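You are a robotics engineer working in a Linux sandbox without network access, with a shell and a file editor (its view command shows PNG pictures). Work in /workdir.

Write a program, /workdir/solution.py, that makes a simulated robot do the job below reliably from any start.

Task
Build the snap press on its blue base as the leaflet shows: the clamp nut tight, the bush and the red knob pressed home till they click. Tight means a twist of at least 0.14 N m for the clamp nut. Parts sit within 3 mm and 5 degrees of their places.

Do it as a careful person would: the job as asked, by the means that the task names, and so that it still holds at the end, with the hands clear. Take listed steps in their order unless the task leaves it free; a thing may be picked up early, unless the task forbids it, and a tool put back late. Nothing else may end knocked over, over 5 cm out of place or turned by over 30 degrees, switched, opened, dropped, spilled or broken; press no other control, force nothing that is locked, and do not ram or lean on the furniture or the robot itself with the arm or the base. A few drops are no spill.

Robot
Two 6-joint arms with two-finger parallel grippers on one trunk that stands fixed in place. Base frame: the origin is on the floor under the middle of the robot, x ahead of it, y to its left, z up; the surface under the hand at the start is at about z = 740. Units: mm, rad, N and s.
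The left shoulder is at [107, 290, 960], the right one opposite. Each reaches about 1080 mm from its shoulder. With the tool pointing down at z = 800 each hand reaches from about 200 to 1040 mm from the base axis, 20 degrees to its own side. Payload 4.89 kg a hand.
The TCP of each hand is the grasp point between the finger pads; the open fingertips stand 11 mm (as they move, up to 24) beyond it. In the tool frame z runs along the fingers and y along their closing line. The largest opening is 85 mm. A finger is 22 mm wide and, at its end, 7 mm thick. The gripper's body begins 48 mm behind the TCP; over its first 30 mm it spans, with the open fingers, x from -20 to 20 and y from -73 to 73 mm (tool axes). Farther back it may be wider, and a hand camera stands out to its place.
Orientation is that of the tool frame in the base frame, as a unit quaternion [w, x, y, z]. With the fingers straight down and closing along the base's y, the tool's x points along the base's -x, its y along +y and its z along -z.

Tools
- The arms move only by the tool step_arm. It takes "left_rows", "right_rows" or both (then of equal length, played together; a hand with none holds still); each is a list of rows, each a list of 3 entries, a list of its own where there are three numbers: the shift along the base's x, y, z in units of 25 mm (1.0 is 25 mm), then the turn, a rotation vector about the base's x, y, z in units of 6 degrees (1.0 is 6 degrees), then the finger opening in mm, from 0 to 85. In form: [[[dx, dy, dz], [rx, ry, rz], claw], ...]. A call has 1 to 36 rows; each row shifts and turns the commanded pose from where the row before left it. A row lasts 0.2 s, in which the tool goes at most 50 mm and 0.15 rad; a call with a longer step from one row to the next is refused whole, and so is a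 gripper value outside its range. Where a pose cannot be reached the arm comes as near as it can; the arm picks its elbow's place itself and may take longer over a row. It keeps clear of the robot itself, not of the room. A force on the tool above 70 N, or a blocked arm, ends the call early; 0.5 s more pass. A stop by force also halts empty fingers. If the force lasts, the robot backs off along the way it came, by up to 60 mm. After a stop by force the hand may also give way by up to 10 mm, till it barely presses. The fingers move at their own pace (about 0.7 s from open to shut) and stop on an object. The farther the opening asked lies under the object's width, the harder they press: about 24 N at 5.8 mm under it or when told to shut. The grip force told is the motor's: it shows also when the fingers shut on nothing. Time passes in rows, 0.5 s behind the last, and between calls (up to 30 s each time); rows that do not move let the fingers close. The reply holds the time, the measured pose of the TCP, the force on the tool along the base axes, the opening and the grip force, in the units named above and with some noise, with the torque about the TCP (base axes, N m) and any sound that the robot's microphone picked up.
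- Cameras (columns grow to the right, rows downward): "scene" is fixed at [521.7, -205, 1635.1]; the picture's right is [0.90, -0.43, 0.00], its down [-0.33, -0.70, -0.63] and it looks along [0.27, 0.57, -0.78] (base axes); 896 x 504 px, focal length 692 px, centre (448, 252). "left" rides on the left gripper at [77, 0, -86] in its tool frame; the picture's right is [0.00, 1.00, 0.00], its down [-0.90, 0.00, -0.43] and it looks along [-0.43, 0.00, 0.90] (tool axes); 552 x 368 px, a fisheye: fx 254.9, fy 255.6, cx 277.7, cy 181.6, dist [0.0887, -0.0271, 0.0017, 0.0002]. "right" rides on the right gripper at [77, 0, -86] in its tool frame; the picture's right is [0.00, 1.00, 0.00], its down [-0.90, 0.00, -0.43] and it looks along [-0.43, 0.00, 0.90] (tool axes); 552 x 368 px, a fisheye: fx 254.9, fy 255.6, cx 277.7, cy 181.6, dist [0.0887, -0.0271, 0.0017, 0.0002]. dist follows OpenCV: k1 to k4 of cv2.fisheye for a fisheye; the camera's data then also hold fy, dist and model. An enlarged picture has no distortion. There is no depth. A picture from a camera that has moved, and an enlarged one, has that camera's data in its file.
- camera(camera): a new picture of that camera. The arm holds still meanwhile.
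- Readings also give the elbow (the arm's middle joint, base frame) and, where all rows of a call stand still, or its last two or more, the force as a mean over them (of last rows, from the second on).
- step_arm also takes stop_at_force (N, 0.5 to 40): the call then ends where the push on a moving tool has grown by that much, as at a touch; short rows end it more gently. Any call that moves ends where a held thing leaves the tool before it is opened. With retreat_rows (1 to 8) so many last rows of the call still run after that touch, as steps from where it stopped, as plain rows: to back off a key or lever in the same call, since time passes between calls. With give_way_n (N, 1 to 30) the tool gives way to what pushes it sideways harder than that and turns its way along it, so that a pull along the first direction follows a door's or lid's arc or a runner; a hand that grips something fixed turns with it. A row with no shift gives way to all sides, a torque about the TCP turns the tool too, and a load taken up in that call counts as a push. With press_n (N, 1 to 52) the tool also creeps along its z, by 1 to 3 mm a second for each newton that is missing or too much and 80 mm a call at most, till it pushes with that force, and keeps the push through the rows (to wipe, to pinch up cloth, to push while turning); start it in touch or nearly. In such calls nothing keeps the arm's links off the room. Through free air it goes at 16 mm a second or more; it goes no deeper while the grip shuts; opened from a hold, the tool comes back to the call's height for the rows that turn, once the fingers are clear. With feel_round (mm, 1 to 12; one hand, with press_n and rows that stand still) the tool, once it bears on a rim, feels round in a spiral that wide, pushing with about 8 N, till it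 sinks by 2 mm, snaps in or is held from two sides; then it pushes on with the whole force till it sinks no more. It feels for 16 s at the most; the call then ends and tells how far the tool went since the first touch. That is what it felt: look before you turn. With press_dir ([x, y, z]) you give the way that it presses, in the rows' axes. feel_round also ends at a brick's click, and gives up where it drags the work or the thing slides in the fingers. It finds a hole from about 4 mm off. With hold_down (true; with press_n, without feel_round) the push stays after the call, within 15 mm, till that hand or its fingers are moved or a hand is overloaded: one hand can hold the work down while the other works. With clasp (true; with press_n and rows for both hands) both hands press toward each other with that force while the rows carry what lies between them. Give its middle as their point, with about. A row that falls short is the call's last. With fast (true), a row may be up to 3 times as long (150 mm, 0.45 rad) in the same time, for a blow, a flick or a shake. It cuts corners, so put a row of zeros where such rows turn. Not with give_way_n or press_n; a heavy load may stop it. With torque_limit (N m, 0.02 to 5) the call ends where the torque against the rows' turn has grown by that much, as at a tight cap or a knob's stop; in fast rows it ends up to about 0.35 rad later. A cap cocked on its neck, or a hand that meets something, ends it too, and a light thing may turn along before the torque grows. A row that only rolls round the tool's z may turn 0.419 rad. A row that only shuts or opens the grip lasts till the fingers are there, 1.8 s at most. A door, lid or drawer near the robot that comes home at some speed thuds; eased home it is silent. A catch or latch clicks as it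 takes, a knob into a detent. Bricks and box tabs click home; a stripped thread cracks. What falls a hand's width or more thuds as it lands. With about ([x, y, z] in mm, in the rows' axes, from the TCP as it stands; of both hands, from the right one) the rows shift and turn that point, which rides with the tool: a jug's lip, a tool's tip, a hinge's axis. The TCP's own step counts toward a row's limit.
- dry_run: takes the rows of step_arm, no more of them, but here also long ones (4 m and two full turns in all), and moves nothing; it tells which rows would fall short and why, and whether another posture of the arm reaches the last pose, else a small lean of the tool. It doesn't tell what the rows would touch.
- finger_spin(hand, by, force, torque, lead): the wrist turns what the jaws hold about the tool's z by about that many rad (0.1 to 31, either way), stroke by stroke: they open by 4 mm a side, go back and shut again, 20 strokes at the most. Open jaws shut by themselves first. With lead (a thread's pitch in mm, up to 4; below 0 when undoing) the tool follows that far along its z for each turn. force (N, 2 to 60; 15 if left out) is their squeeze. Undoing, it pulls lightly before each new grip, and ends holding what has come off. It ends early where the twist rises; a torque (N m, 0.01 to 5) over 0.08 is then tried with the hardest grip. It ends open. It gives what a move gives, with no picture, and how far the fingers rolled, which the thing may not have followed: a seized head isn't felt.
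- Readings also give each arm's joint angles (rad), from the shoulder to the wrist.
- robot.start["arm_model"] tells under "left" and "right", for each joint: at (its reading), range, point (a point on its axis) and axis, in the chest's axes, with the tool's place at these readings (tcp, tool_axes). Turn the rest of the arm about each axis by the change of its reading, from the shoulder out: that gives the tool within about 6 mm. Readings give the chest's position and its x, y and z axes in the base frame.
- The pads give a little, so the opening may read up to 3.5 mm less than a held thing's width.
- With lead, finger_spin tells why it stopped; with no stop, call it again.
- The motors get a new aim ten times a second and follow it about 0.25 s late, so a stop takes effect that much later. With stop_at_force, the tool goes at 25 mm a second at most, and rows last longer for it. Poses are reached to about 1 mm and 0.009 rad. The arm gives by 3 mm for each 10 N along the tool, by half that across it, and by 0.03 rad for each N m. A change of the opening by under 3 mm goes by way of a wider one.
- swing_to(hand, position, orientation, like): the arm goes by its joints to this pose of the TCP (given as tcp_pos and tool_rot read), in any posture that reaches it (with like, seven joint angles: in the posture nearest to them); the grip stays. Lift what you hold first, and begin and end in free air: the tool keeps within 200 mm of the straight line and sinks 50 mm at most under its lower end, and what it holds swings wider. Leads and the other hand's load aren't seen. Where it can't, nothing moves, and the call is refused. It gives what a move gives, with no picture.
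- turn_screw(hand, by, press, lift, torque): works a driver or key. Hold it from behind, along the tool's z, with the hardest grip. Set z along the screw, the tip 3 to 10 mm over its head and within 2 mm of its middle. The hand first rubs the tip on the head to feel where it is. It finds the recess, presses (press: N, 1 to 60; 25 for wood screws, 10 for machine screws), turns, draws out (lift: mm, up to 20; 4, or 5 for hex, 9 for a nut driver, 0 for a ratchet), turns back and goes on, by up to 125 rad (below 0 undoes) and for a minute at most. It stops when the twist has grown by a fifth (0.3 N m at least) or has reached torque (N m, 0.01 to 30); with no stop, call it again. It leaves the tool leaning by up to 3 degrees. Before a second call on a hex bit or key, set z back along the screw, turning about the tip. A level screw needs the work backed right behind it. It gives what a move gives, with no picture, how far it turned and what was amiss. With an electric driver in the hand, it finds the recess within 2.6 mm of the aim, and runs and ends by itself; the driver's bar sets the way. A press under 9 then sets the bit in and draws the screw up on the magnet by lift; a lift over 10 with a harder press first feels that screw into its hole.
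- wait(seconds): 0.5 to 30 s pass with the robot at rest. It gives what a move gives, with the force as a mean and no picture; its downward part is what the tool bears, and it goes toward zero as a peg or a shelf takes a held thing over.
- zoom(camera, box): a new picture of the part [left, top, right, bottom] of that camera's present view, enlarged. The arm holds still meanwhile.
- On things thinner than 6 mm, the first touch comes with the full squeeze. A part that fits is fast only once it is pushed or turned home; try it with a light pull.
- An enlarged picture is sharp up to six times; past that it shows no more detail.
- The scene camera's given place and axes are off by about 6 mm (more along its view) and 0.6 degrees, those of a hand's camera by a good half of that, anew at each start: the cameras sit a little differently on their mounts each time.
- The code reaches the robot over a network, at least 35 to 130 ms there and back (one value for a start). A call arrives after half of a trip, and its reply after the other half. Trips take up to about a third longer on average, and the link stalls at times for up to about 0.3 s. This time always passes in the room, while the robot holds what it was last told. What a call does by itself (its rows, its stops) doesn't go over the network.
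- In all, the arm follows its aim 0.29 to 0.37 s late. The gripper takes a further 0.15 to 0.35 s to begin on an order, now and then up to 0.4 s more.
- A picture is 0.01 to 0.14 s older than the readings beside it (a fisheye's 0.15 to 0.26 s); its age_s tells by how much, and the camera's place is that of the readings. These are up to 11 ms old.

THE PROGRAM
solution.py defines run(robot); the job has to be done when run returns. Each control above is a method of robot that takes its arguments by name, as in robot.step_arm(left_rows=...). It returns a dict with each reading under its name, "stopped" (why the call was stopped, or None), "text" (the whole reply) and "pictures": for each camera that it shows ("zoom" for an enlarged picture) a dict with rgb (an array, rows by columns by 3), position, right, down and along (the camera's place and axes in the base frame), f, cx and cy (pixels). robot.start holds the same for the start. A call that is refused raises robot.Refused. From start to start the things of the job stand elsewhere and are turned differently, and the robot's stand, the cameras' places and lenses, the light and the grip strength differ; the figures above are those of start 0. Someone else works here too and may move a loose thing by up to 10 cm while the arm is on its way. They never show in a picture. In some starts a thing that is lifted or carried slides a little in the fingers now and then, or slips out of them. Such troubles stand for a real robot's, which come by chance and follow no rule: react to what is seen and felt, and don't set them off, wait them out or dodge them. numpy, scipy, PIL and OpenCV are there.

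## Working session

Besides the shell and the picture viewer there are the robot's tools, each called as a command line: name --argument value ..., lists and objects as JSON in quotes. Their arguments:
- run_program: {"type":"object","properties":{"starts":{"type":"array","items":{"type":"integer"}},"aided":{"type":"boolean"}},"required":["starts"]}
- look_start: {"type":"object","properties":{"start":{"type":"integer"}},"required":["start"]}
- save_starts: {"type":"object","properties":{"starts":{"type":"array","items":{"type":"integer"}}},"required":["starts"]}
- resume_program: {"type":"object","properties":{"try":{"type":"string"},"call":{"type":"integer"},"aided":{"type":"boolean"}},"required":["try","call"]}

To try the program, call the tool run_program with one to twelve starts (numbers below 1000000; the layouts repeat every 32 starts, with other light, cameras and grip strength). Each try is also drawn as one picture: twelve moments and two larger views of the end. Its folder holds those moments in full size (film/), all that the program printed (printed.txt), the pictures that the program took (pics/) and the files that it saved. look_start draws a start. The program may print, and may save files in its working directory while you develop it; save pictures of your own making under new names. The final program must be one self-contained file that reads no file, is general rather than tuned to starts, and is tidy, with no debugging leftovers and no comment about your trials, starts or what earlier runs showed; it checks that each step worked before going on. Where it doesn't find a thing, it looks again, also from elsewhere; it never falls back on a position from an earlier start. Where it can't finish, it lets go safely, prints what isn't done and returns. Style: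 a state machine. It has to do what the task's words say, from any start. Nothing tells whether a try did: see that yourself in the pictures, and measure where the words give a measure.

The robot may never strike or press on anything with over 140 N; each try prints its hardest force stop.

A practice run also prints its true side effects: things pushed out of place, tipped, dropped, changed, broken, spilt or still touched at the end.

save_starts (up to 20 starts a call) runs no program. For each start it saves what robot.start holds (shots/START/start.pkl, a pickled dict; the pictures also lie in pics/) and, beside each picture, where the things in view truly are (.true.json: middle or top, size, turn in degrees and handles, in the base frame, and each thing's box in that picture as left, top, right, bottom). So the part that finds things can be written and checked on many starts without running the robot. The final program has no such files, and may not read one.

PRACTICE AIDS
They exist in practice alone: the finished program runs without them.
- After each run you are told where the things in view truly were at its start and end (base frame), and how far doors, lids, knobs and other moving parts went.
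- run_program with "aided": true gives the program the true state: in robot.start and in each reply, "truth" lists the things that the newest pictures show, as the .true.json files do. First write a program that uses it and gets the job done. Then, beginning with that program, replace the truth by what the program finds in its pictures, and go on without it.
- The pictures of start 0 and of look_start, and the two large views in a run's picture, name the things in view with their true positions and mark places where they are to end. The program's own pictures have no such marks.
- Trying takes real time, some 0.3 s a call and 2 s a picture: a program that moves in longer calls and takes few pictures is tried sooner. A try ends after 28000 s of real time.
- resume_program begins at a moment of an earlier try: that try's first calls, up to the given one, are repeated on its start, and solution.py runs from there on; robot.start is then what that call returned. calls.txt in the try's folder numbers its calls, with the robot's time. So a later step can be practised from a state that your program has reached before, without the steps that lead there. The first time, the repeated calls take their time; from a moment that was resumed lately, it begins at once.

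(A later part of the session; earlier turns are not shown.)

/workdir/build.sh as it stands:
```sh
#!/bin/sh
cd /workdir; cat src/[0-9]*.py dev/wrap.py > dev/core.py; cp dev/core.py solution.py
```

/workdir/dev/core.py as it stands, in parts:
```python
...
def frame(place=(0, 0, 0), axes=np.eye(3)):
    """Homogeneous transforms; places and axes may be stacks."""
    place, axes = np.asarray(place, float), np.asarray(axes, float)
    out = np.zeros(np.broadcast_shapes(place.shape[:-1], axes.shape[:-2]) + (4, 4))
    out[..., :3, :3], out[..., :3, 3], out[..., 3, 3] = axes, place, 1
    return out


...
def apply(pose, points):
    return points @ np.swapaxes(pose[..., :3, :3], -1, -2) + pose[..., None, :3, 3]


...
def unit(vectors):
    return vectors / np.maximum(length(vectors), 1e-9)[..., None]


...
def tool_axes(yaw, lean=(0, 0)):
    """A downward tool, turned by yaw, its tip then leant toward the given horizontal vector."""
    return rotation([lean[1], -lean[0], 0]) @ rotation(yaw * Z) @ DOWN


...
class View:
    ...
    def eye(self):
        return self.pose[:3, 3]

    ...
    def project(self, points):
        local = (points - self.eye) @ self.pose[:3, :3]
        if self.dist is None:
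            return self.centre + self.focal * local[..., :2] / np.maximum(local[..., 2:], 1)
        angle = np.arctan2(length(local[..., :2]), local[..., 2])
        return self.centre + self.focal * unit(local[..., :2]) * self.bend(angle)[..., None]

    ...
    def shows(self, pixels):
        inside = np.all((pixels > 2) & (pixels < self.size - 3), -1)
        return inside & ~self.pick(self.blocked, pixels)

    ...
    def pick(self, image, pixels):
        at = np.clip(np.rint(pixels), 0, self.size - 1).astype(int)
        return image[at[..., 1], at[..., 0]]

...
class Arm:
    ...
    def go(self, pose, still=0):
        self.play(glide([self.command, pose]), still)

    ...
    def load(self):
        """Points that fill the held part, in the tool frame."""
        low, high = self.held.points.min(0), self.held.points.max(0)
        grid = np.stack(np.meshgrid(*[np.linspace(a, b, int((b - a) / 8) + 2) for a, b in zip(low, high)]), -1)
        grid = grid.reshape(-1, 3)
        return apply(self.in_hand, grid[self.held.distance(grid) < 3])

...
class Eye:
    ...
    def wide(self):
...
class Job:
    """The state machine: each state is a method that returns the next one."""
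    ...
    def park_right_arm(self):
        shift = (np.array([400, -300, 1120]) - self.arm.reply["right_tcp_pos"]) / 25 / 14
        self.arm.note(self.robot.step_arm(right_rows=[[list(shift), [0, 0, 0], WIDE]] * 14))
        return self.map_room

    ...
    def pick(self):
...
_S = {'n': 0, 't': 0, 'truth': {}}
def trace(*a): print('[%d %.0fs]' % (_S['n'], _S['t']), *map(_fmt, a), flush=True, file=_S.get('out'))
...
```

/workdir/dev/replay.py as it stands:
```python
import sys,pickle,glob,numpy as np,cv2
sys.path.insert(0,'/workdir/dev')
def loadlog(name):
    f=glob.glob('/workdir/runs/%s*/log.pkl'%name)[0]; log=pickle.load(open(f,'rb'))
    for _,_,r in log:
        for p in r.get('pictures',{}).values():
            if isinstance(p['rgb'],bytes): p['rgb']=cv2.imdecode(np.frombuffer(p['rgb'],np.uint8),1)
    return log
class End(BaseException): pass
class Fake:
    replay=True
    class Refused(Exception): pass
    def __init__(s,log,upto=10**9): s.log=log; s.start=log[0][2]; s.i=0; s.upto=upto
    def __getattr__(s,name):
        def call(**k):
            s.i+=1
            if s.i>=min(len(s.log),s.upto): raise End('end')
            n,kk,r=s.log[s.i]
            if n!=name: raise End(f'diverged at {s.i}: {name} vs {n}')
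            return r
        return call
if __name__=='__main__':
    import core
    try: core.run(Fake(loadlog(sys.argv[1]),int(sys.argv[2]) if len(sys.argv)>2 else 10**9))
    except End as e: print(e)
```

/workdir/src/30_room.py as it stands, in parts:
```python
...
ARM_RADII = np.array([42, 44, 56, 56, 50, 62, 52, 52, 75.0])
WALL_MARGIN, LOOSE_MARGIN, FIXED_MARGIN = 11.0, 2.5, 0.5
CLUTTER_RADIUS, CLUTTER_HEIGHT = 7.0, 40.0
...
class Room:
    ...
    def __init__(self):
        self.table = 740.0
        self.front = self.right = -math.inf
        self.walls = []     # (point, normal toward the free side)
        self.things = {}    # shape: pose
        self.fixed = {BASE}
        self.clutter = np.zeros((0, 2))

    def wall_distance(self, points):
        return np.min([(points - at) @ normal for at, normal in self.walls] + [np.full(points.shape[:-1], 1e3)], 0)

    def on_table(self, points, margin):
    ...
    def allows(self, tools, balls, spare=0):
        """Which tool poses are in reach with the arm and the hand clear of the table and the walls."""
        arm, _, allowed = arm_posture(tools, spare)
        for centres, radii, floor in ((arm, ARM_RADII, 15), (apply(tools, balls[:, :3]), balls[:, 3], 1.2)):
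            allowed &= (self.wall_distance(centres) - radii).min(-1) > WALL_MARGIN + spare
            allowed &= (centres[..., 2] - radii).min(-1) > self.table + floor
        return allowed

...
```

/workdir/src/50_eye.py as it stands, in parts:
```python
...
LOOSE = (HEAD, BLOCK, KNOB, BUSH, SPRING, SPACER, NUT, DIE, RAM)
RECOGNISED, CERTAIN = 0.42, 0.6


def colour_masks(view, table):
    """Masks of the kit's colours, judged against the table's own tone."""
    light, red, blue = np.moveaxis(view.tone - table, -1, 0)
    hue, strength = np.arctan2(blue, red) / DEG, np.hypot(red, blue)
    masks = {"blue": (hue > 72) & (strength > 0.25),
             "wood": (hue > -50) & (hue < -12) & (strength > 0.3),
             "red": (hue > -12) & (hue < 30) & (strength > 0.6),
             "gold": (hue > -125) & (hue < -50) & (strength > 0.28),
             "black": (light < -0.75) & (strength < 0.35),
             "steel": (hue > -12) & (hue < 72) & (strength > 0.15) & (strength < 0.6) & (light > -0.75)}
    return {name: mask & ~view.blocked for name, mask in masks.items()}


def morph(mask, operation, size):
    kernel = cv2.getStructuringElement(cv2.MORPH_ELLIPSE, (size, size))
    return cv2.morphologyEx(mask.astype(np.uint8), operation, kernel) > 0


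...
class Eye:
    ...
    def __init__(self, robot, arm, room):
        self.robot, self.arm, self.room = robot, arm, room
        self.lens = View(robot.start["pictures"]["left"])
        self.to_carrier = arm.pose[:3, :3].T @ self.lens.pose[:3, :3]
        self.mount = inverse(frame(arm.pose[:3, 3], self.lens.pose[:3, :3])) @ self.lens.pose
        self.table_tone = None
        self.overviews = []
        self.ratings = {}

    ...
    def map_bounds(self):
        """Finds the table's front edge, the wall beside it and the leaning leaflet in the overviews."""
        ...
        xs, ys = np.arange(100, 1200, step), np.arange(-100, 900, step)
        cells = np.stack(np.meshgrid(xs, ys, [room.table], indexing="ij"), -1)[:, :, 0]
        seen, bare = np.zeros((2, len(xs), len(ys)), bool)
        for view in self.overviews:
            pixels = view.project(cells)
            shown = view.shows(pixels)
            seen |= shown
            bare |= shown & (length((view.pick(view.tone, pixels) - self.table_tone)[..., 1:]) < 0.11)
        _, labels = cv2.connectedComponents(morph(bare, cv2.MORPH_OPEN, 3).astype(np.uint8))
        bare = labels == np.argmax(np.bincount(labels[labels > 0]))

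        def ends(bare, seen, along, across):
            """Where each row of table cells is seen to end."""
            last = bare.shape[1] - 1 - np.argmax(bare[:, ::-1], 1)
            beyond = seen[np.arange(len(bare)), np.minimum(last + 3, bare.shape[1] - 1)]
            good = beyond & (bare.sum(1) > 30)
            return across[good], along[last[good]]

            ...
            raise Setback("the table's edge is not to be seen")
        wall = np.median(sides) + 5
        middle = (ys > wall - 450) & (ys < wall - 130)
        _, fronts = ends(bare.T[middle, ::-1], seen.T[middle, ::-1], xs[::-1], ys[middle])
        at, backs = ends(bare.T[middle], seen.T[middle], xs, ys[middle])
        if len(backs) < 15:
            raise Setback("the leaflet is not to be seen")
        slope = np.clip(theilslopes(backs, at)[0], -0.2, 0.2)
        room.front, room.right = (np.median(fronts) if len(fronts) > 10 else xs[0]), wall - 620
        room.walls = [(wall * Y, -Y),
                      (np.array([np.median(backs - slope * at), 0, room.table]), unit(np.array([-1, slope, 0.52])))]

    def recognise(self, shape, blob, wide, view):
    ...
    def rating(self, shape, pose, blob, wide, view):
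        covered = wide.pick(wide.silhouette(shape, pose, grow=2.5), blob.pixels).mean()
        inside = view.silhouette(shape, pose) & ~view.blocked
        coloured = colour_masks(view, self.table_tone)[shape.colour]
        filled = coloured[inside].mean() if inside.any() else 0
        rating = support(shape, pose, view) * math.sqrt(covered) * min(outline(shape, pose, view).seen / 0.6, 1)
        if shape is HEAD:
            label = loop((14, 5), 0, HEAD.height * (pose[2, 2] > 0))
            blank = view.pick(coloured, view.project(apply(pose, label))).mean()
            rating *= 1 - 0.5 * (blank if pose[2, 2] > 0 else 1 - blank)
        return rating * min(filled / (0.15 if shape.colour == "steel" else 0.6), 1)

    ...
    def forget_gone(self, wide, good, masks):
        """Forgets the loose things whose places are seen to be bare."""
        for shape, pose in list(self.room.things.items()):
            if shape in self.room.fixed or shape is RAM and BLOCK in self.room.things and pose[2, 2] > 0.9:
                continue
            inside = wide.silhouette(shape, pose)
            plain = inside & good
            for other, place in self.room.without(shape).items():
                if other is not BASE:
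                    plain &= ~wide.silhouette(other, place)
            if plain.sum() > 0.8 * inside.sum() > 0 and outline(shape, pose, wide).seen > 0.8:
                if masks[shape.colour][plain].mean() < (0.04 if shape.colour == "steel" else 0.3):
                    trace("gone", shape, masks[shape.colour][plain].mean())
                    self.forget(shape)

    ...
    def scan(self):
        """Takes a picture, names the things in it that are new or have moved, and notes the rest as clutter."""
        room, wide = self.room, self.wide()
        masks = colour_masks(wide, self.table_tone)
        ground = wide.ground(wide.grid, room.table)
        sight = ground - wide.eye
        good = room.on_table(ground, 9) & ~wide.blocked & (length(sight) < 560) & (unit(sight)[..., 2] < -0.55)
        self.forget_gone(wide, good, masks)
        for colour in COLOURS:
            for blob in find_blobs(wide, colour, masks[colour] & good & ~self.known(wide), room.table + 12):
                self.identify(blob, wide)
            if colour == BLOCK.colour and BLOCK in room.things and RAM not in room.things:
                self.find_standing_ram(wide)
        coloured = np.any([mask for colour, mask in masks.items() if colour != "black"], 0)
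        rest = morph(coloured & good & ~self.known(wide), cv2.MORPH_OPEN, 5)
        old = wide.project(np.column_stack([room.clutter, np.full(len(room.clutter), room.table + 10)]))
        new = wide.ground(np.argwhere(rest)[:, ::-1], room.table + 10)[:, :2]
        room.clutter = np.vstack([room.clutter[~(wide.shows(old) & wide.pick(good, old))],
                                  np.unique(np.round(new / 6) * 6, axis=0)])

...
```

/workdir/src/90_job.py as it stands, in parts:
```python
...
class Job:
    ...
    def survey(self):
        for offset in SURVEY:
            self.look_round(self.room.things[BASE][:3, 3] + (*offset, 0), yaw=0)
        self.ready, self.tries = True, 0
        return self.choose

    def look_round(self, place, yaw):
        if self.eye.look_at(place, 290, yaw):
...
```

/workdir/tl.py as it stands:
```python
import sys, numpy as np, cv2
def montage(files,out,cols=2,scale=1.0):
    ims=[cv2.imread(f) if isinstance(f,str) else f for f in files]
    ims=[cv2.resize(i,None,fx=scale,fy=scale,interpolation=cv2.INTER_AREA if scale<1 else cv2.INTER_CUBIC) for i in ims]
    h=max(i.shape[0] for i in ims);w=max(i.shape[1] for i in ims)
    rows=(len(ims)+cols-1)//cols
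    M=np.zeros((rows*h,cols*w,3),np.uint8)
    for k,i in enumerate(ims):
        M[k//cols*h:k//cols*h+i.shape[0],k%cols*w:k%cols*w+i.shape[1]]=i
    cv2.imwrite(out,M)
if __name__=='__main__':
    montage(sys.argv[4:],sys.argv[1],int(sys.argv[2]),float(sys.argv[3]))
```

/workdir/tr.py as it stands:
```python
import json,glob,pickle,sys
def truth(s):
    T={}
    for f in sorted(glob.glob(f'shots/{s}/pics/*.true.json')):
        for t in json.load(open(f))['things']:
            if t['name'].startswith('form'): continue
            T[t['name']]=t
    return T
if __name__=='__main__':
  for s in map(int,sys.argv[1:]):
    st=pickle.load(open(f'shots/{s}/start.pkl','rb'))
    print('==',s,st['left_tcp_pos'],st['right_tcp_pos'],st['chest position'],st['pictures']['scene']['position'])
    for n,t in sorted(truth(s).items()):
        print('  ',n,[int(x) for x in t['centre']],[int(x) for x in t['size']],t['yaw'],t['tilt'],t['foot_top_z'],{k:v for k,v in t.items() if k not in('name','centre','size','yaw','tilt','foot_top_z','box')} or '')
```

View /workdir/runs/016_start0/film.png

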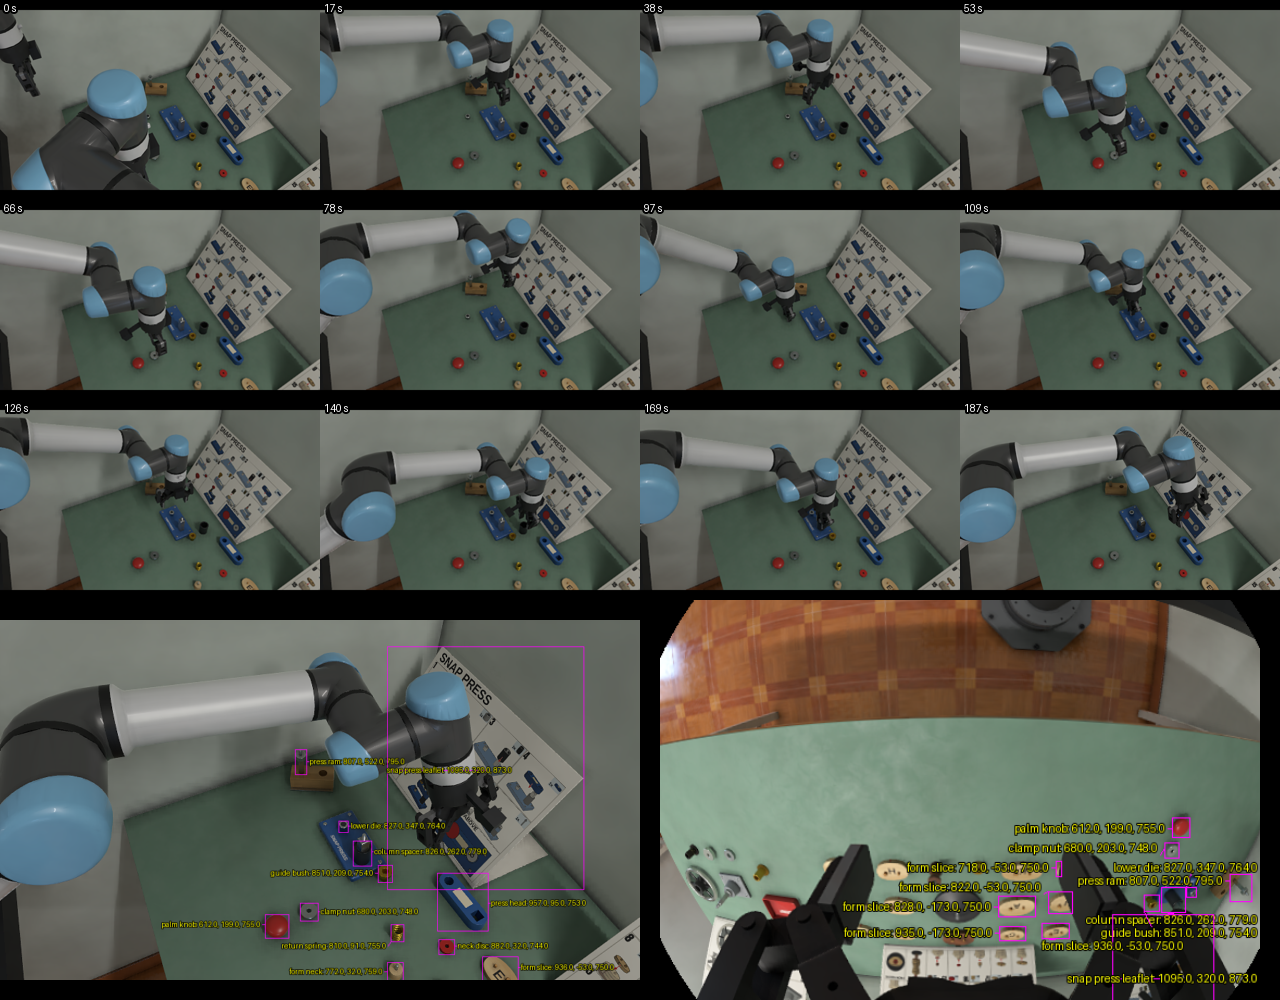

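```bash
cd /workdir && python3 - <<'E'
import json,glob
for s in range(16):
    for f in sorted(glob.glob(f'shots/{s}/pics/*scene.true.json')):
        d=json.load(open(f))
        d=d if isinstance(d,list) else d.get('things',d)
        for t in d:
            if 'leaflet' in t['name'] and 'snap' in t['name']: print(s,{k:v for k,v in t.items() if k!='box'})
E
python3 tr.py 0 1 2 3 4 5 6 7 8 9 10 11 12 13 14 15 | cut -c1-400 | head -80
```

```text
== 0 [394.9, 397.8, 1110.7] [560.4, 18.2, 1096.5] [0.0, -0.0, 960.0] [ 521.7 -205.  1635.1]
   clamp nut [680, 203, 748] [34, 34, 16] -131.0 0 [740.0, 756.0] 
   column spacer [912, 224, 763] [35, 35, 46] -171.0 0 [740.0, 786.0] 
   guide bush [851, 209, 754] [28, 28, 29] -54.0 0 [740.0, 769.0] 
   lower die [730, 384, 748] [20, 20, 16] -28.0 0 [740.0, 756.0] 
   palm knob [612, 199, 755] [44, 44, 29] 105.0 0 [740.0, 769.0] 
   press head [957, 95, 753] [123, 38, 26] -86.0 0 [740.0, 766.0] 
   press ram [807, 522, 795] [24, 24, 102] -119.0 0 [744.0, 846.0] 
   return spring [810, 91, 755] [22, 22, 30] -15.0 0 [740.0, 770.0] 
== 1 [326.7, 455.3, 1106.1] [471.2, 52.5, 1072.8] [0.1, 0.1, 960.0] [ 463.5 -418.  1332.7]
   clamp nut [610, 194, 748] [34, 34, 16] -128.0 0 [740.0, 756.0] 
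   column spacer [523, 340, 763] [35, 35, 46] 39.0 0 [740.0, 786.0] 
   guide bush [780, 240, 754] [28, 28, 29] -132.0 180 [740.0, 769.0] 
   lower die [483, 404, 748] [20, 20, 16] 88.0 0 [740.0, 756.0] 
   neck disc [732, 32, 744] [27, 27, 8] -90.0 0 [740.0, 748.0] 
   palm knob [589, 417, 755] [44, 44, 29] -20.0 0 [740.0, 769.0] 
   press head [512, 211, 753] [123, 38, 26] -66.0 0 [740.0, 766.0] 
   press ram [734, 492, 795] [24, 24, 102] -102.0 0 [744.0, 846.0] 
   return spring [674, 544, 755] [22, 22, 30] -174.0 0 [740.0, 770.0] 
== 2 [361.2, 428.5, 1122.1] [560.7, 1.7, 1021.9] [-0.1, -0.1, 960.0] [ 162.8 -332.4 1848.4]
   clamp nut [872, 364, 748] [34, 34, 16] 138.0 0 [740.0, 756.0] 
   column collar [657, -218, 745] [30, 30, 10] -90.0 0 [740.0, 750.0] 
   column spacer [898, 176, 763] [35, 35, 46] -86.0 0 [740.0, 786.0] 
   guide bush [658, 540, 754] [28, 28, 29] -166.0 0 [740.0, 769.0] 
   lower die [624, 161, 748] [20, 20, 16] 122.0 0 [740.0, 756.0] 
   neck disc [832, 82, 744] [27, 27, 8] -90.0 0 [740.0, 748.0] 
   palm knob [886, 274, 755] [44, 44, 29] 38.0 0 [740.0, 769.0] 
   press head [597, 284, 753] [123, 38, 26] 86.0 0 [740.0, 766.0] 
   press ram [812, 507, 795] [24, 24, 102] -83.0 0 [744.0, 846.0] 
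   return spring [676, 409, 755] [22, 22, 30] -165.0 0 [740.0, 770.0] 
== 3 [420.7, 433.6, 1097.9] [474.2, 7.0, 1130.7] [-0.1, -0.1, 960.0] [ 374.4  143.2 1711.3]
   clamp nut [522, 193, 748] [34, 34, 16] -9.0 0 [740.0, 756.0] 
   column spacer [576, 417, 763] [35, 35, 46] -43.0 0 [740.0, 786.0] 
   guide bush [626, 216, 754] [28, 28, 29] 64.0 0 [740.0, 769.0] 
   lower die [556, 281, 748] [20, 20, 16] 104.0 0 [740.0, 756.0] 
   palm knob [510, 491, 755] [44, 44, 29] 149.0 0 [740.0, 769.0] 
   press head [755, 191, 753] [123, 38, 26] -106.0 0 [740.0, 766.0] 
   press ram [714, 517, 795] [24, 24, 102] -62.0 0 [744.0, 846.0] 
   return spring [618, 514, 755] [22, 22, 30] -25.0 0 [740.0, 770.0] 
== 4 [354.6, 434.0, 1053.4] [382.0, 68.2, 1105.1] [-0.1, -0.0, 959.8] [ 192.1 -671.7 1607.1]
   clamp nut [755, 192, 748] [34, 34, 16] -127.0 0 [740.0, 756.0] 
   column spacer [504, 227, 763] [35, 35, 46] 28.0 0 [740.0, 786.0] 
   guide bush [705, 427, 754] [28, 28, 29] -69.0 180 [740.0, 769.0] 
   lower die [630, 172, 748] [20, 20, 16] -143.0 0 [740.0, 756.0] 
   palm knob [495, 100, 755] [44, 44, 29] 36.0 0 [740.0, 769.0] 
   press head [394, 330, 753] [123, 38, 26] 105.0 0 [740.0, 766.0] 
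   press ram [644, 492, 795] [24, 24, 102] -67.0 0 [744.0, 846.0] 
   ram block [667, 502, 757] [100, 60, 34] 23.0 0 [740.0, 774.0] 
   return spring [746, 360, 755] [22, 22, 30] -30.0 0 [740.0, 770.0] 
== 5 [361.1, 428.9, 1065.2] [474.2, -0.5, 1120.4] [0.1, -0.1, 960.0] [ 472.7 -182.3 1641.7]
   clamp nut [643, 226, 748] [34, 34, 16] -43.0 0 [740.0, 756.0] 
   column spacer [665, 288, 763] [35, 35, 46] 2.0 0 [740.0, 786.0] 
   guide bush [798, 276, 770] [28, 28, 29] 1.0 0 [756.0, 785.0] 
   lower die [639, 474, 748] [20, 20, 16] -163.0 0 [740.0, 756.0] 
   palm knob [782, 512, 755] [44, 44, 29] -132.0 0 [740.0, 769.0] 
   press head [736, 412, 753] [123, 38, 26] 175.0 0 [740.0, 766.0] 
   press ram [865, 449, 795] [24, 24, 102] -82.0 0 [744.0, 846.0] 
   return spring [779, 168, 755] [22, 22, 30] 108.0 0 [740.0, 770.0] 
== 6 [426.7, 426.6, 1028.2] [560.3, -11.2, 1023.6] [0.1, 0.0, 959.9] [ 282.9 -116.3 1614.3]
   clamp nut [565, 332, 748] [34, 34, 16] -41.0 0 [740.0, 756.0] 
   column collar [557, -218, 745] [30, 30, 10] -90.0 0 [740.0, 750.0] 
   column spacer [708, 158, 763] [35, 35, 46] 112.0 0 [740.0, 786.0] 
   guide bush [581, 220, 754] [28, 28, 29] -8.0 0 [740.0, 769.0] 
   lower die [648, 237, 748] [20, 20, 16] 148.0 0 [740.0, 756.0] 
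   neck disc [732, 82, 744] [27, 27, 8] -90.0 0 [740.0, 748.0] 
   palm knob [745, 497, 755] [44, 44, 29] 142.0 0 [740.0, 769.0] 
   press head [756, 255, 753] [123, 38, 26] 31.0 0 [740.0, 766.0] 
   press ram [604, 529, 795] [24, 24, 102] -55.0 0 [744.0, 846.0] 
   ram block [624, 544, 757] [100, 60, 34] 35.0 0 [740.0, 774.0] 
   return spring [456, 300, 755] [22, 22, 30] -143.0 0 [740.0, 770.0] 
== 7 [422.4, 489.9, 1086.4] [560.7, 10.3, 1026.9] [-0.1, -0.1, 960.3] [ 544.1 -399.3 1351.9]
   clamp nut [671, 462, 748] [34, 34, 16] 157.0 0 [740.0, 756.0] 
   column collar [657, -218, 745] [30, 30, 10] -90.0 0 [740.0, 750.0] 
   column spacer [643, 351, 763] [35, 35, 46] 104.0 0 [740.0, 786.0] 
   guide bush [720, 570, 754] [28, 28, 29] 170.0 0 [740.0, 769.0] 
   lower die [624, 288, 748] [20, 20, 16] -52.0 0 [740.0, 756.0] 
   neck disc [832, 82, 744] [27, 27, 8] -90.0 0 [740.0, 748.0] 
   palm knob [859, 161, 755] [44, 44, 29] -87.0 0 [740.0, 769.0] 
   press head [742, 235, 753] [123, 38, 26] 152.0 0 [740.0, 766.0] 
   press ram [838, 531, 795] [24, 24, 102] -76.0 0 [744.0, 846.0] 
```

```bash
cd /workdir && grep -l "leaflet" shots/*/pics/*.true.json | head -3; python3 - <<'E'
import json,glob
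n=0
for f in sorted(glob.glob('shots/*/pics/*.true.json')):
    d=json.load(open(f))
    d=d if isinstance(d,list) else d.get('things',d)
    for t in d:
        if 'leaflet' in t['name'] and n<6: print(f,t); n+=1
E
cd dev; python3 - <<'E'
from replay import *
log=loadlog('016_start0')
for n,k,r in log:
    for t in r.get('truth',[]):
        if 'leaflet' in t['name']: print(t); break
    else: continue
    break
for i in (39,40,111,112,113):
    n,k,r=log[i]; print(i,n,list(r.get('pictures',{})))
import sys; sys.path.insert(0,'..')
from tl import montage
ims=[list(log[i][2]['pictures'].values())[0]['rgb'][...,::-1] for i in (40,113)]
cv2.imwrite('/tmp/a.png',np.hstack([cv2.resize(i,None,fx=1.4,fy=1.4) for i in ims]))
E
```

```text
{'name': 'snap press leaflet', 'centre': [1095.0, 320.0, 873.0], 'size': [420.0, 193.0, 265.0], 'yaw': -91.0, 'tilt': 0, 'foot_top_z': [740.0, 1005.0]}
39 step_arm []
40 camera ['left']
111 step_arm []
112 zoom ['zoom']
113 camera ['left']
```

View /tmp/a.png

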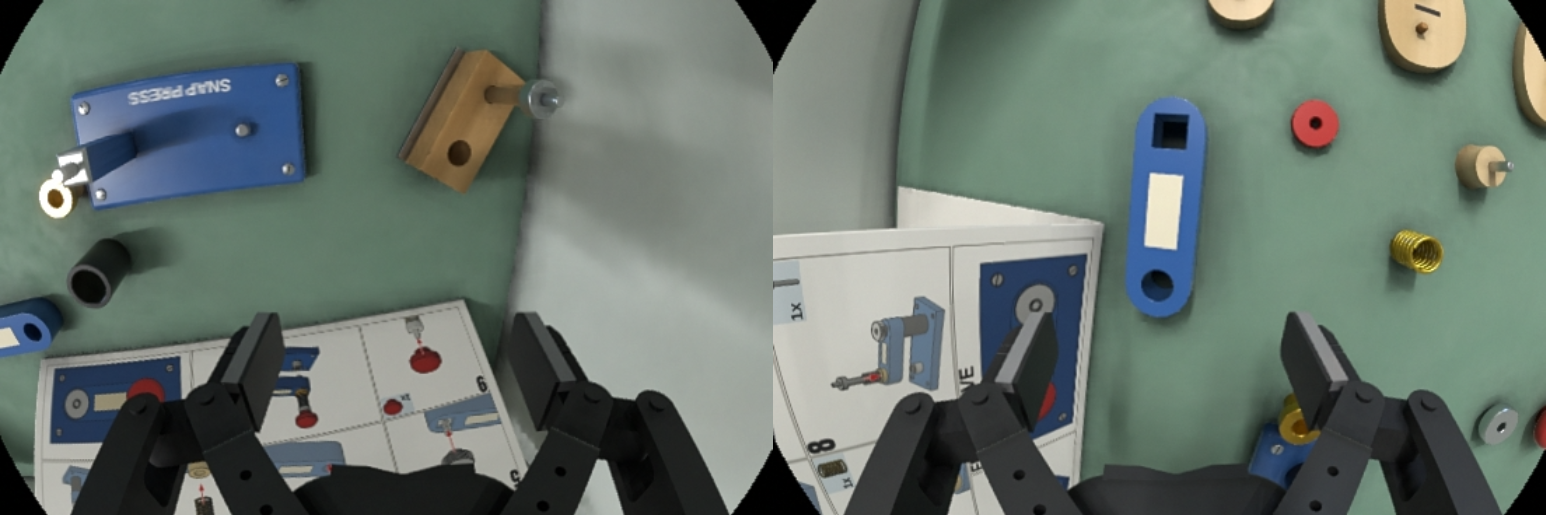

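```bash
cd /workdir/dev; python3 - <<'E'
from replay import *
for nm in ['015_start14','015_start4','015_start5','015_start8','014','013','011','012']:
    try: log=loadlog(nm)
    except Exception as e: print(nm,e); continue
    for n,k,r in log:
        for t in r.get('truth',[]):
            if 'snap press leaflet' in t['name']: print(nm,t); break
        else: continue
        break
E
grep -h "array(\[  0" ../runs/015*/trace.txt ../runs/015*/printed.txt; cd ..; python3 tr.py 8 9 10 11 12 13 14 15 | grep -E "==|head|ram " | cut -c1-100
```

```text
015_start14 {'name': 'snap press leaflet', 'centre': [935.0, 298.0, 873.0], 'size': [420.0, 193.0, 265.0], 'yaw': -87.0, 'tilt': 0, 'foot_top_z': [740.0, 1005.0]}
015_start4 {'name': 'snap press leaflet', 'centre': [899.0, 254.0, 873.0], 'size': [420.0, 193.0, 265.0], 'yaw': -91.0, 'tilt': 0, 'foot_top_z': [740.0, 1005.0]}
015_start8 {'name': 'snap press leaflet', 'centre': [893.0, 407.0, 873.0], 'size': [420.0, 193.0, 265.0], 'yaw': -90.0, 'tilt': 0, 'foot_top_z': [740.0, 1005.0]}
014 list index out of range
013 {'name': 'snap press leaflet', 'centre': [943.0, 293.0, 873.0], 'size': [420.0, 193.0, 265.0], 'yaw': -91.0, 'tilt': 0, 'foot_top_z': [740.0, 1005.0]}
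011 list index out of range
012 {'name': 'snap press leaflet', 'centre': [943.0, 293.0, 873.0], 'size': [420.0, 193.0, 265.0], 'yaw': -91.0, 'tilt': 0, 'foot_top_z': [740.0, 1005.0]}
[5 9s] 100.00 [(array([  0., 597.,   0.]), array([-0., -1., -0.])), (array([848.88,   0.  , 740.  ]), array([-0.89, -0.04,  0.46]))]
[24 46s] 100.00 [(array([  0., 593.,   0.]), array([-0., -1., -0.])), (array([850.1 ,   0.  , 740.57]), array([-0.89, -0.04,  0.46]))] <676.7 306.9 740.6 t0.1 y90> <0.1 -34.1 -107.0 t0.1 y-0>
[5 9s] 100.00 [(array([  0., 597.,   0.]), array([-0., -1., -0.])), (array([796.,   0., 740.]), array([-0.89,  0.  ,  0.46]))]
[24 45s] 100.00 [(array([  0., 597.,   0.]), array([-0., -1., -0.])), (array([800.  ,   0.  , 740.59]), array([-0.89,  0.  ,  0.46]))] <626.7 307.0 740.6 t0.1 y90> <0.1 -30.6 -102.0 t0.6 y-0>
[5 9s] 400.00 [(array([  0., 593.,   0.]), array([-0., -1., -0.])), (array([980.71,   0.  , 740.  ]), array([-0.89, -0.02,  0.46]))]
[5 10s] 100.00 [(array([  0., 693.,   0.]), array([-0., -1., -0.])), (array([788.,   0., 740.]), array([-0.89,  0.  ,  0.46]))]
[24 48s] 100.00 [(array([  0., 697.,   0.]), array([-0., -1., -0.])), (array([796.  ,   0.  , 740.57]), array([-0.89,  0.  ,  0.46]))] <627.1 407.0 740.6 t0.0 y90> <2.9 -28.0 -111.4 t0.0 y-0>
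== 8 [460.8, 575.9, 1099.5] [560.3, 17.0, 1087.6] [-0.3, 0.1, 959.9] [  76.8 -126.1 1563. ]
   press head [729, 382, 753] [123, 38, 26] -72.0 0 [740.0, 766.0] 
   press ram [567, 590, 795] [24, 24, 102] -79.0 0 [744.0, 846.0] 
   ram block [592, 595, 757] [100, 60, 34] 11.0 0 [740.0, 774.0] 
== 9 [464.6, 403.8, 1111.7] [559.6, -35.7, 1079.1] [0.0, -0.1, 960.1] [ 430.   -64.7 1718.2]
   press head [804, 207, 753] [123, 38, 26] 46.0 0 [740.0, 766.0] 
   press ram [772, 466, 795] [24, 24, 102] -81.0 0 [744.0, 846.0] 
== 10 [354.9, 500.2, 1045.2] [474.4, 3.2, 1116.4] [0.1, 0.0, 960.0] [ 396.7  497.7 1703.1]
   press head [538, 249, 753] [123, 38, 26] -1.0 0 [740.0, 766.0] 
   press ram [747, 531, 795] [24, 24, 102] -100.0 0 [744.0, 846.0] 
== 11 [444.4, 469.9, 1070.2] [559.3, 37.4, 1083.8] [-0.0, 0.1, 960.0] [ 475.   340.  1760.2]
   press head [818, 235, 753] [123, 38, 26] 23.0 0 [740.0, 766.0] 
   press ram [679, 553, 795] [24, 24, 102] -115.0 0 [744.0, 846.0] 
   ram block [702, 543, 757] [100, 60, 34] -25.0 0 [740.0, 774.0] 
== 12 [387.8, 404.8, 1054.0] [469.8, 64.7, 1130.2] [0.0, -0.1, 959.8] [ 404.7  417.1 1701.3]
   press head [737, 289, 753] [123, 38, 26] -75.0 0 [740.0, 766.0] 
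   press ram [633, 485, 795] [24, 24, 102] -119.0 0 [744.0, 846.0] 
   ram block [655, 473, 757] [100, 60, 34] -29.0 0 [740.0, 774.0] 
== 13 [500.0, 501.4, 1095.0] [558.0, 53.7, 1065.8] [-0.1, 0.1, 960.1] [ 445.9  199.7 1719.7]
   press head [872, 360, 753] [123, 38, 26] -90.0 0 [740.0, 766.0] 
   press ram [758, 501, 795] [24, 24, 102] -88.0 0 [744.0, 846.0] 
   ram block [783, 502, 757] [100, 60, 34] 2.0 0 [740.0, 774.0] 
== 14 [351.8, 436.7, 1053.3] [556.1, 69.4, 1029.7] [-0.0, -0.1, 959.9] [ 357.6 -647.7 1510.3]
   press head [769, 239, 753] [123, 38, 26] -86.0 0 [740.0, 766.0] 
   press ram [672, 520, 795] [24, 24, 102] -122.0 0 [744.0, 846.0] 
== 15 [430.8, 482.3, 1060.4] [560.7, 7.0, 1096.3] [-0.2, -0.0, 959.9] [ 351.9  263.9 1714.7]
   press head [811, 347, 753] [123, 38, 26] -87.0 0 [740.0, 766.0] 
   press ram [717, 492, 795] [24, 24, 102] -81.0 0 [744.0, 846.0] grep: ../runs/015*/trace.txt: No such file or directory
```

```bash
cd /workdir && python3 - <<'E'
import re
def sub(f,a,b,n=1):
    s=open(f).read(); assert a in s,(f,a); open(f,'w').write(s.replace(a,b,n))
sub('src/30_room.py','''        self.walls = []     # (point, normal toward the free side)''','''        self.walls = []     # convex bodies, each a list of faces: (point, outward normal)''')
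sub('src/30_room.py','''        return np.min([(points - at) @ normal for at, normal in self.walls] + [np.full(points.shape[:-1], 1e3)], 0)
''','''        distances = [np.max([(points - at) @ normal for at, normal in faces], 0) for faces in self.walls]
        return np.min(distances + [np.full(points.shape[:-1], 1e3)], 0)
''')
sub('src/30_room.py','''        for centres, radii, floor in ((arm, ARM_RADII, 15), (apply(tools, balls[:, :3]), balls[:, 3], 1.2)):
            allowed &= (self.wall_distance(centres) - radii).min(-1) > WALL_MARGIN + spare
''','''        for centres, radii, floor, margin in ((arm, ARM_RADII, 15, ARM_MARGIN + spare),
                                              (apply(tools, balls[:, :3]), balls[:, 3], 1.2, HAND_MARGIN + spare / 2)):
            allowed &= (self.wall_distance(centres) - radii).min(-1) > margin
''')
sub('src/30_room.py','WALL_MARGIN, LOOSE_MARGIN, FIXED_MARGIN = 11.0, 2.5, 0.5','ARM_MARGIN, HAND_MARGIN = 11.0, 4.0  # from walls\nLOOSE_MARGIN, FIXED_MARGIN = 2.5, 0.5')
sub('src/50_eye.py','''        room.front, room.right = (np.median(fronts) if len(fronts) > 10 else xs[0]), wall - 620
        room.walls = [(wall * Y, -Y),
                      (np.array([np.median(backs - slope * at), 0, room.table]), unit(np.array([-1, slope, 0.52])))]
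''','''        foot = np.median(backs - slope * at)
        at, backs = ends(bare.T, seen.T, xs, ys)
        past_it = at[(backs > foot + slope * at + 25) & (at < wall - 300)]
        corner = past_it.max() - 10 if len(past_it) > 3 else ys[0]
        room.front, room.right = (np.median(fronts) if len(fronts) > 10 else xs[0]), wall - 620
        leaflet = [(np.array([foot, 0, room.table]), unit(np.array([-1, slope, LEAFLET_LEAN]))), (corner * Y, -Y)]
        room.walls = [[(wall * Y, -Y)], leaflet, [((foot + LEAFLET_DEPTH) * X, -X)]]
''')
sub('src/50_eye.py','RECOGNISED, CERTAIN = 0.42, 0.6\n','RECOGNISED, CERTAIN = 0.42, 0.6\nLEAFLET_LEAN, LEAFLET_DEPTH = 0.7, 170.0\n')
sub('src/50_eye.py','''    return {name: mask & ~view.blocked for name, mask in masks.items()}
''','''    masks["glare"] = view.rgb.min(-1) > 215
    return {name: mask & ~view.blocked for name, mask in masks.items()}


def tinted(shape, masks):
    """The pixels that could belong to a part: those of its colour and, on metal, highlights."""
    return masks[shape.colour] | (masks["glare"] & (shape.colour in ("gold", "steel")))
''')
sub('src/50_eye.py','coloured = colour_masks(view, self.table_tone)[shape.colour]','coloured = tinted(shape, colour_masks(view, self.table_tone))')
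sub('src/50_eye.py','''                if masks[shape.colour][plain].mean() < (0.04 if shape.colour == "steel" else 0.3):
                    trace("gone", shape, masks[shape.colour][plain].mean())''','''                if (masks[shape.colour] | masks["glare"])[plain].mean() < (0.04 if shape.colour == "steel" else 0.2):
                    trace("gone", shape, masks[shape.colour][plain].mean())''')
E
./build.sh; cd dev; for r in 016_start0 015_start14 015_start4 015_start5 015_start8; do python3 replay.py $r 24 | grep array | cut -c1-400; done
```

```text
[22 46s] 400.00 [[(array([  0., 597.,   0.]), array([-0., -1., -0.]))], [(array([1000.  ,    0.  ,  740.64]), array([-0.82,  0.  ,  0.57])), (array([  -0., -100.,   -0.]), array([-0., -1., -0.]))], [(array([1170.,    0.,    0.]), array([-1., -0., -0.]))]] <827.0 307.2 740.6 t0.0 y90>
```

```bash
cd /workdir/dev; python3 replay.py 015_start4 24 | tail -3; cat > /tmp/t.py <<'E'
import sys; sys.path.insert(0,'/workdir/dev')
from replay import *
import core
from core import *
ims=[]
for nm in ['016_start0','015_start14','015_start4','015_start8']:
    log=loadlog(nm); f=Fake(log,24); j=Job(f)
    core._S['out']=open('/dev/null','w')
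    j.park_right_arm()
    for ahead in (450,680):
        j.arm.go(frame([ahead, 290, 1090], tool_axes(0)), still=2); j.eye.overviews.append(j.eye.wide())
    xs, ys = np.arange(100, 1200, 4.), np.arange(-100, 900, 4.)
    cells = np.stack(np.meshgrid(xs, ys, [740], indexing="ij"), -1)[:, :, 0]
    im=np.zeros((len(xs),len(ys),3),np.uint8)
    for v in j.eye.overviews:
        p=v.project(cells); s=v.shows(p); im[s]=v.pick(v.rgb,p)[s]
    ims.append(im[::-1,::-1,::-1])
cv2.imwrite('/tmp/a.png',cv2.resize(np.hstack(ims),None,fx=1.4,fy=1.4))
E
python3 /tmp/t.py
```

```text
[6 9s] base [615.82 302.64 756.  ] 14188.49 <618.0 303.5 740.0 t0.1 y90> 0.46
real 8 cpu 9
end
```

View /tmp/a.png

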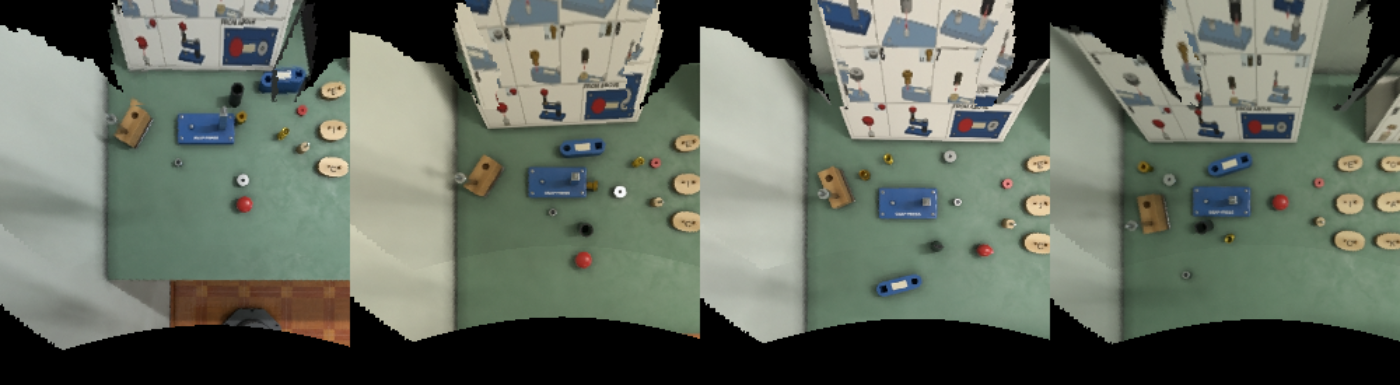

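```bash
cd /workdir && cat > /tmp/ed.py <<'E'
def sub(f,a,b,n=1):
    f='/workdir/src/'+f
    s=open(f).read(); assert a in s,(f,a); open(f,'w').write(s.replace(a,b,n))
def between(f,a,b,new):
    f='/workdir/src/'+f
    s=open(f).read(); i=s.index(a); j=s.index(b,i) if b else len(s); open(f,'w').write(s[:i]+new+s[j:])
E
cp /tmp/ed.py dev/ed.py; cd dev; python3 - <<'E'
from ed import *
sub('50_eye.py','''        at, backs = ends(bare.T, seen.T, xs, ys)
        past_it = at[(backs > foot + slope * at + 25) & (at < wall - 300)]
        corner = past_it.max() - 10 if len(past_it) > 3 else ys[0]
''','''        behind = xs[:, None] - foot - slope * ys
        past_it = ys[((plain & (behind > 16) & (behind < 60)).sum(0) > 4) & (ys < wall - 400)]
        corner = past_it.max() - 6 if len(past_it) else ys[0]
''')
sub('50_eye.py','''        _, labels = cv2.connectedComponents(morph(bare, cv2.MORPH_OPEN, 3).astype(np.uint8))
''','''        plain = morph(bare, cv2.MORPH_OPEN, 3)
        _, labels = cv2.connectedComponents(plain.astype(np.uint8))
''')
sub('50_eye.py','''        room, wide = self.room, self.wide()
        masks = colour_masks''','''        room, wide = self.room, self.wide()
        self.latest = wide
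        masks = colour_masks''')
sub('50_eye.py','''        self.overviews = []
        self.ratings''','''        self.overviews, self.latest = [], None
        self.ratings''')
sub('90_job.py','''(*offset, 0), yaw=0)
''','''(*offset, 0), yaw=0)
            self.eye.overviews.append(self.eye.latest or self.eye.overviews[-1])
        self.eye.map_bounds()
        trace(self.room.front, self.room.walls)
''')
E
../build.sh;  python3 replay.py 016_start0 46 | grep array | cut -c1-400
```

```text
[22 46s] 400.00 [[(array([  0., 597.,   0.]), array([-0., -1., -0.]))], [(array([1000.  ,    0.  ,  740.64]), array([-0.82,  0.  ,  0.57])), (array([ 0., 94.,  0.]), array([-0., -1., -0.]))], [(array([1170.,    0.,    0.]), array([-1., -0., -0.]))]] <827.0 307.2 740.6 t0.0 y90>
[43 82s] 400.00 [[(array([  0., 597.,   0.]), array([-0., -1., -0.]))], [(array([1000.  ,    0.  ,  740.64]), array([-0.82,  0.  ,  0.57])), (array([ 0., 94.,  0.]), array([-0., -1., -0.]))], [(array([1170.,    0.,    0.]), array([-1., -0., -0.]))]]
```

run_program --starts '[0,3]' --aided true

```text
start 0: the program ran to its end; ended at 844 s after 454 calls; force stops 0; side effects: none; picture: runs/017_start0/film.png
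truly, at the start (base frame, mm): lower die middle [730.0, 384.0, 748.0], turned -28.0 degrees; column spacer middle [912.0, 224.0, 763.0], turned -171.0 degrees; press head middle [957.0, 95.0, 753.0], turned -86.0 degrees; return spring middle [810.0, 91.0, 755.0], turned -15.0 degrees; press ram middle [807.0, 522.0, 795.0], turned -119.0 degrees; clamp nut middle [680.0, 203.0, 748.0], turned -131.0 degrees; guide bush middle [851.0, 209.0, 754.0], turned -54.0 degrees; palm knob middle [612.0, 199.0, 755.0], turned 105.0 degrees; form slice middle [718.0, -53.0, 750.0], turned -97.0 degrees; form neck middle [772.0, 32.0, 759.0], turned -90.0 degrees; form slice middle [717.0, -173.0, 750.0], turned -91.0 degrees; form slice middle [822.0, -53.0, 750.0], turned -90.0 degrees
truly, at the end (base frame, mm): lower die middle [827.0, 347.0, 764.0], turned -28.0 degrees; column spacer middle [827.0, 262.0, 779.0], turned 173.0 degrees; press head middle [827.0, 305.0, 815.0], turned -90.0 degrees; return spring middle [810.0, 91.0, 755.0], turned -15.0 degrees; press ram middle [807.0, 522.0, 795.0], turned -119.0 degrees; clamp nut middle [827.0, 262.0, 836.0], turned -130.0 degrees; guide bush middle [888.0, 147.0, 754.0], turned 37.0 degrees; palm knob middle [612.0, 199.0, 755.0], turned 105.0 degrees; neck disc middle [882.0, 32.0, 744.0], turned -90.0 degrees; form neck middle [772.0, 32.0, 759.0], turned -90.0 degrees; form slice middle [936.0, -53.0, 750.0], turned -83.0 degrees; form slice middle [822.0, -53.0, 750.0], turned -90.0 degrees; snap press leaflet middle [1095.0, 320.0, 873.0], turned -91.0 degrees; form slice middle [718.0, -53.0, 750.0], turned -97.0 degrees; form slice middle [935.0, -173.0, 750.0], turned -92.0 degrees; form slice middle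 [828.0, -173.0, 750.0], turned -84.0 degrees
giving up: the guide bush took too many tries
not done: the guide bush
not done: the return spring
not done: the press ram
not done: the palm knob
real 553 cpu 96

start 3: the program ran to its end; ended at 864 s after 426 calls; force stops 0; side effects: none; picture: runs/017_start3/film.png
truly, at the start (base frame, mm): lower die middle [556.0, 281.0, 748.0], turned 104.0 degrees; column spacer middle [576.0, 417.0, 763.0], turned -43.0 degrees; press head middle [755.0, 191.0, 753.0], turned -106.0 degrees; return spring middle [618.0, 514.0, 755.0], turned -25.0 degrees; press ram middle [714.0, 517.0, 795.0], turned -62.0 degrees; clamp nut middle [522.0, 193.0, 748.0], turned -9.0 degrees; guide bush middle [626.0, 216.0, 754.0], turned 64.0 degrees; palm knob middle [510.0, 491.0, 755.0], turned 149.0 degrees; form slice middle [568.0, -3.0, 750.0], turned -97.0 degrees; form neck middle [622.0, 82.0, 759.0], turned -90.0 degrees; form slice middle [567.0, -123.0, 750.0], turned -91.0 degrees; form slice middle [672.0, -3.0, 750.0], turned -90.0 degrees
truly, at the end (base frame, mm): lower die middle [677.0, 397.0, 764.0], turned 90.0 degrees; column spacer middle [677.0, 312.0, 779.0], turned -28.0 degrees; press head middle [677.0, 355.0, 815.0], turned -90.0 degrees; return spring middle [618.0, 514.0, 755.0], turned -25.0 degrees; press ram middle [714.0, 517.0, 795.0], turned -62.0 degrees; clamp nut middle [677.0, 312.0, 836.0], turned -5.0 degrees; guide bush middle [617.0, 197.0, 754.0], turned 45.0 degrees; palm knob middle [510.0, 491.0, 755.0], turned 149.0 degrees; form neck middle [622.0, 82.0, 759.0], turned -90.0 degrees; neck disc middle [732.0, 82.0, 744.0], turned -90.0 degrees; form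 slice middle [568.0, -3.0, 750.0], turned -97.0 degrees; form slice middle [672.0, -3.0, 750.0], turned -90.0 degrees; form slice middle [786.0, -3.0, 750.0], turned -83.0 degrees; snap press leaflet middle [926.0, 293.0, 873.0], turned -93.0 degrees; form slice middle [567.0, -123.0, 750.0], turned -91.0 degrees; form slice middle [678.0, -123.0, 750.0], turned -84.0 degrees
giving up: the guide bush took too many tries
not done: the guide bush
not done: the return spring
not done: the press ram
not done: the palm knob
real 576 cpu 119
```

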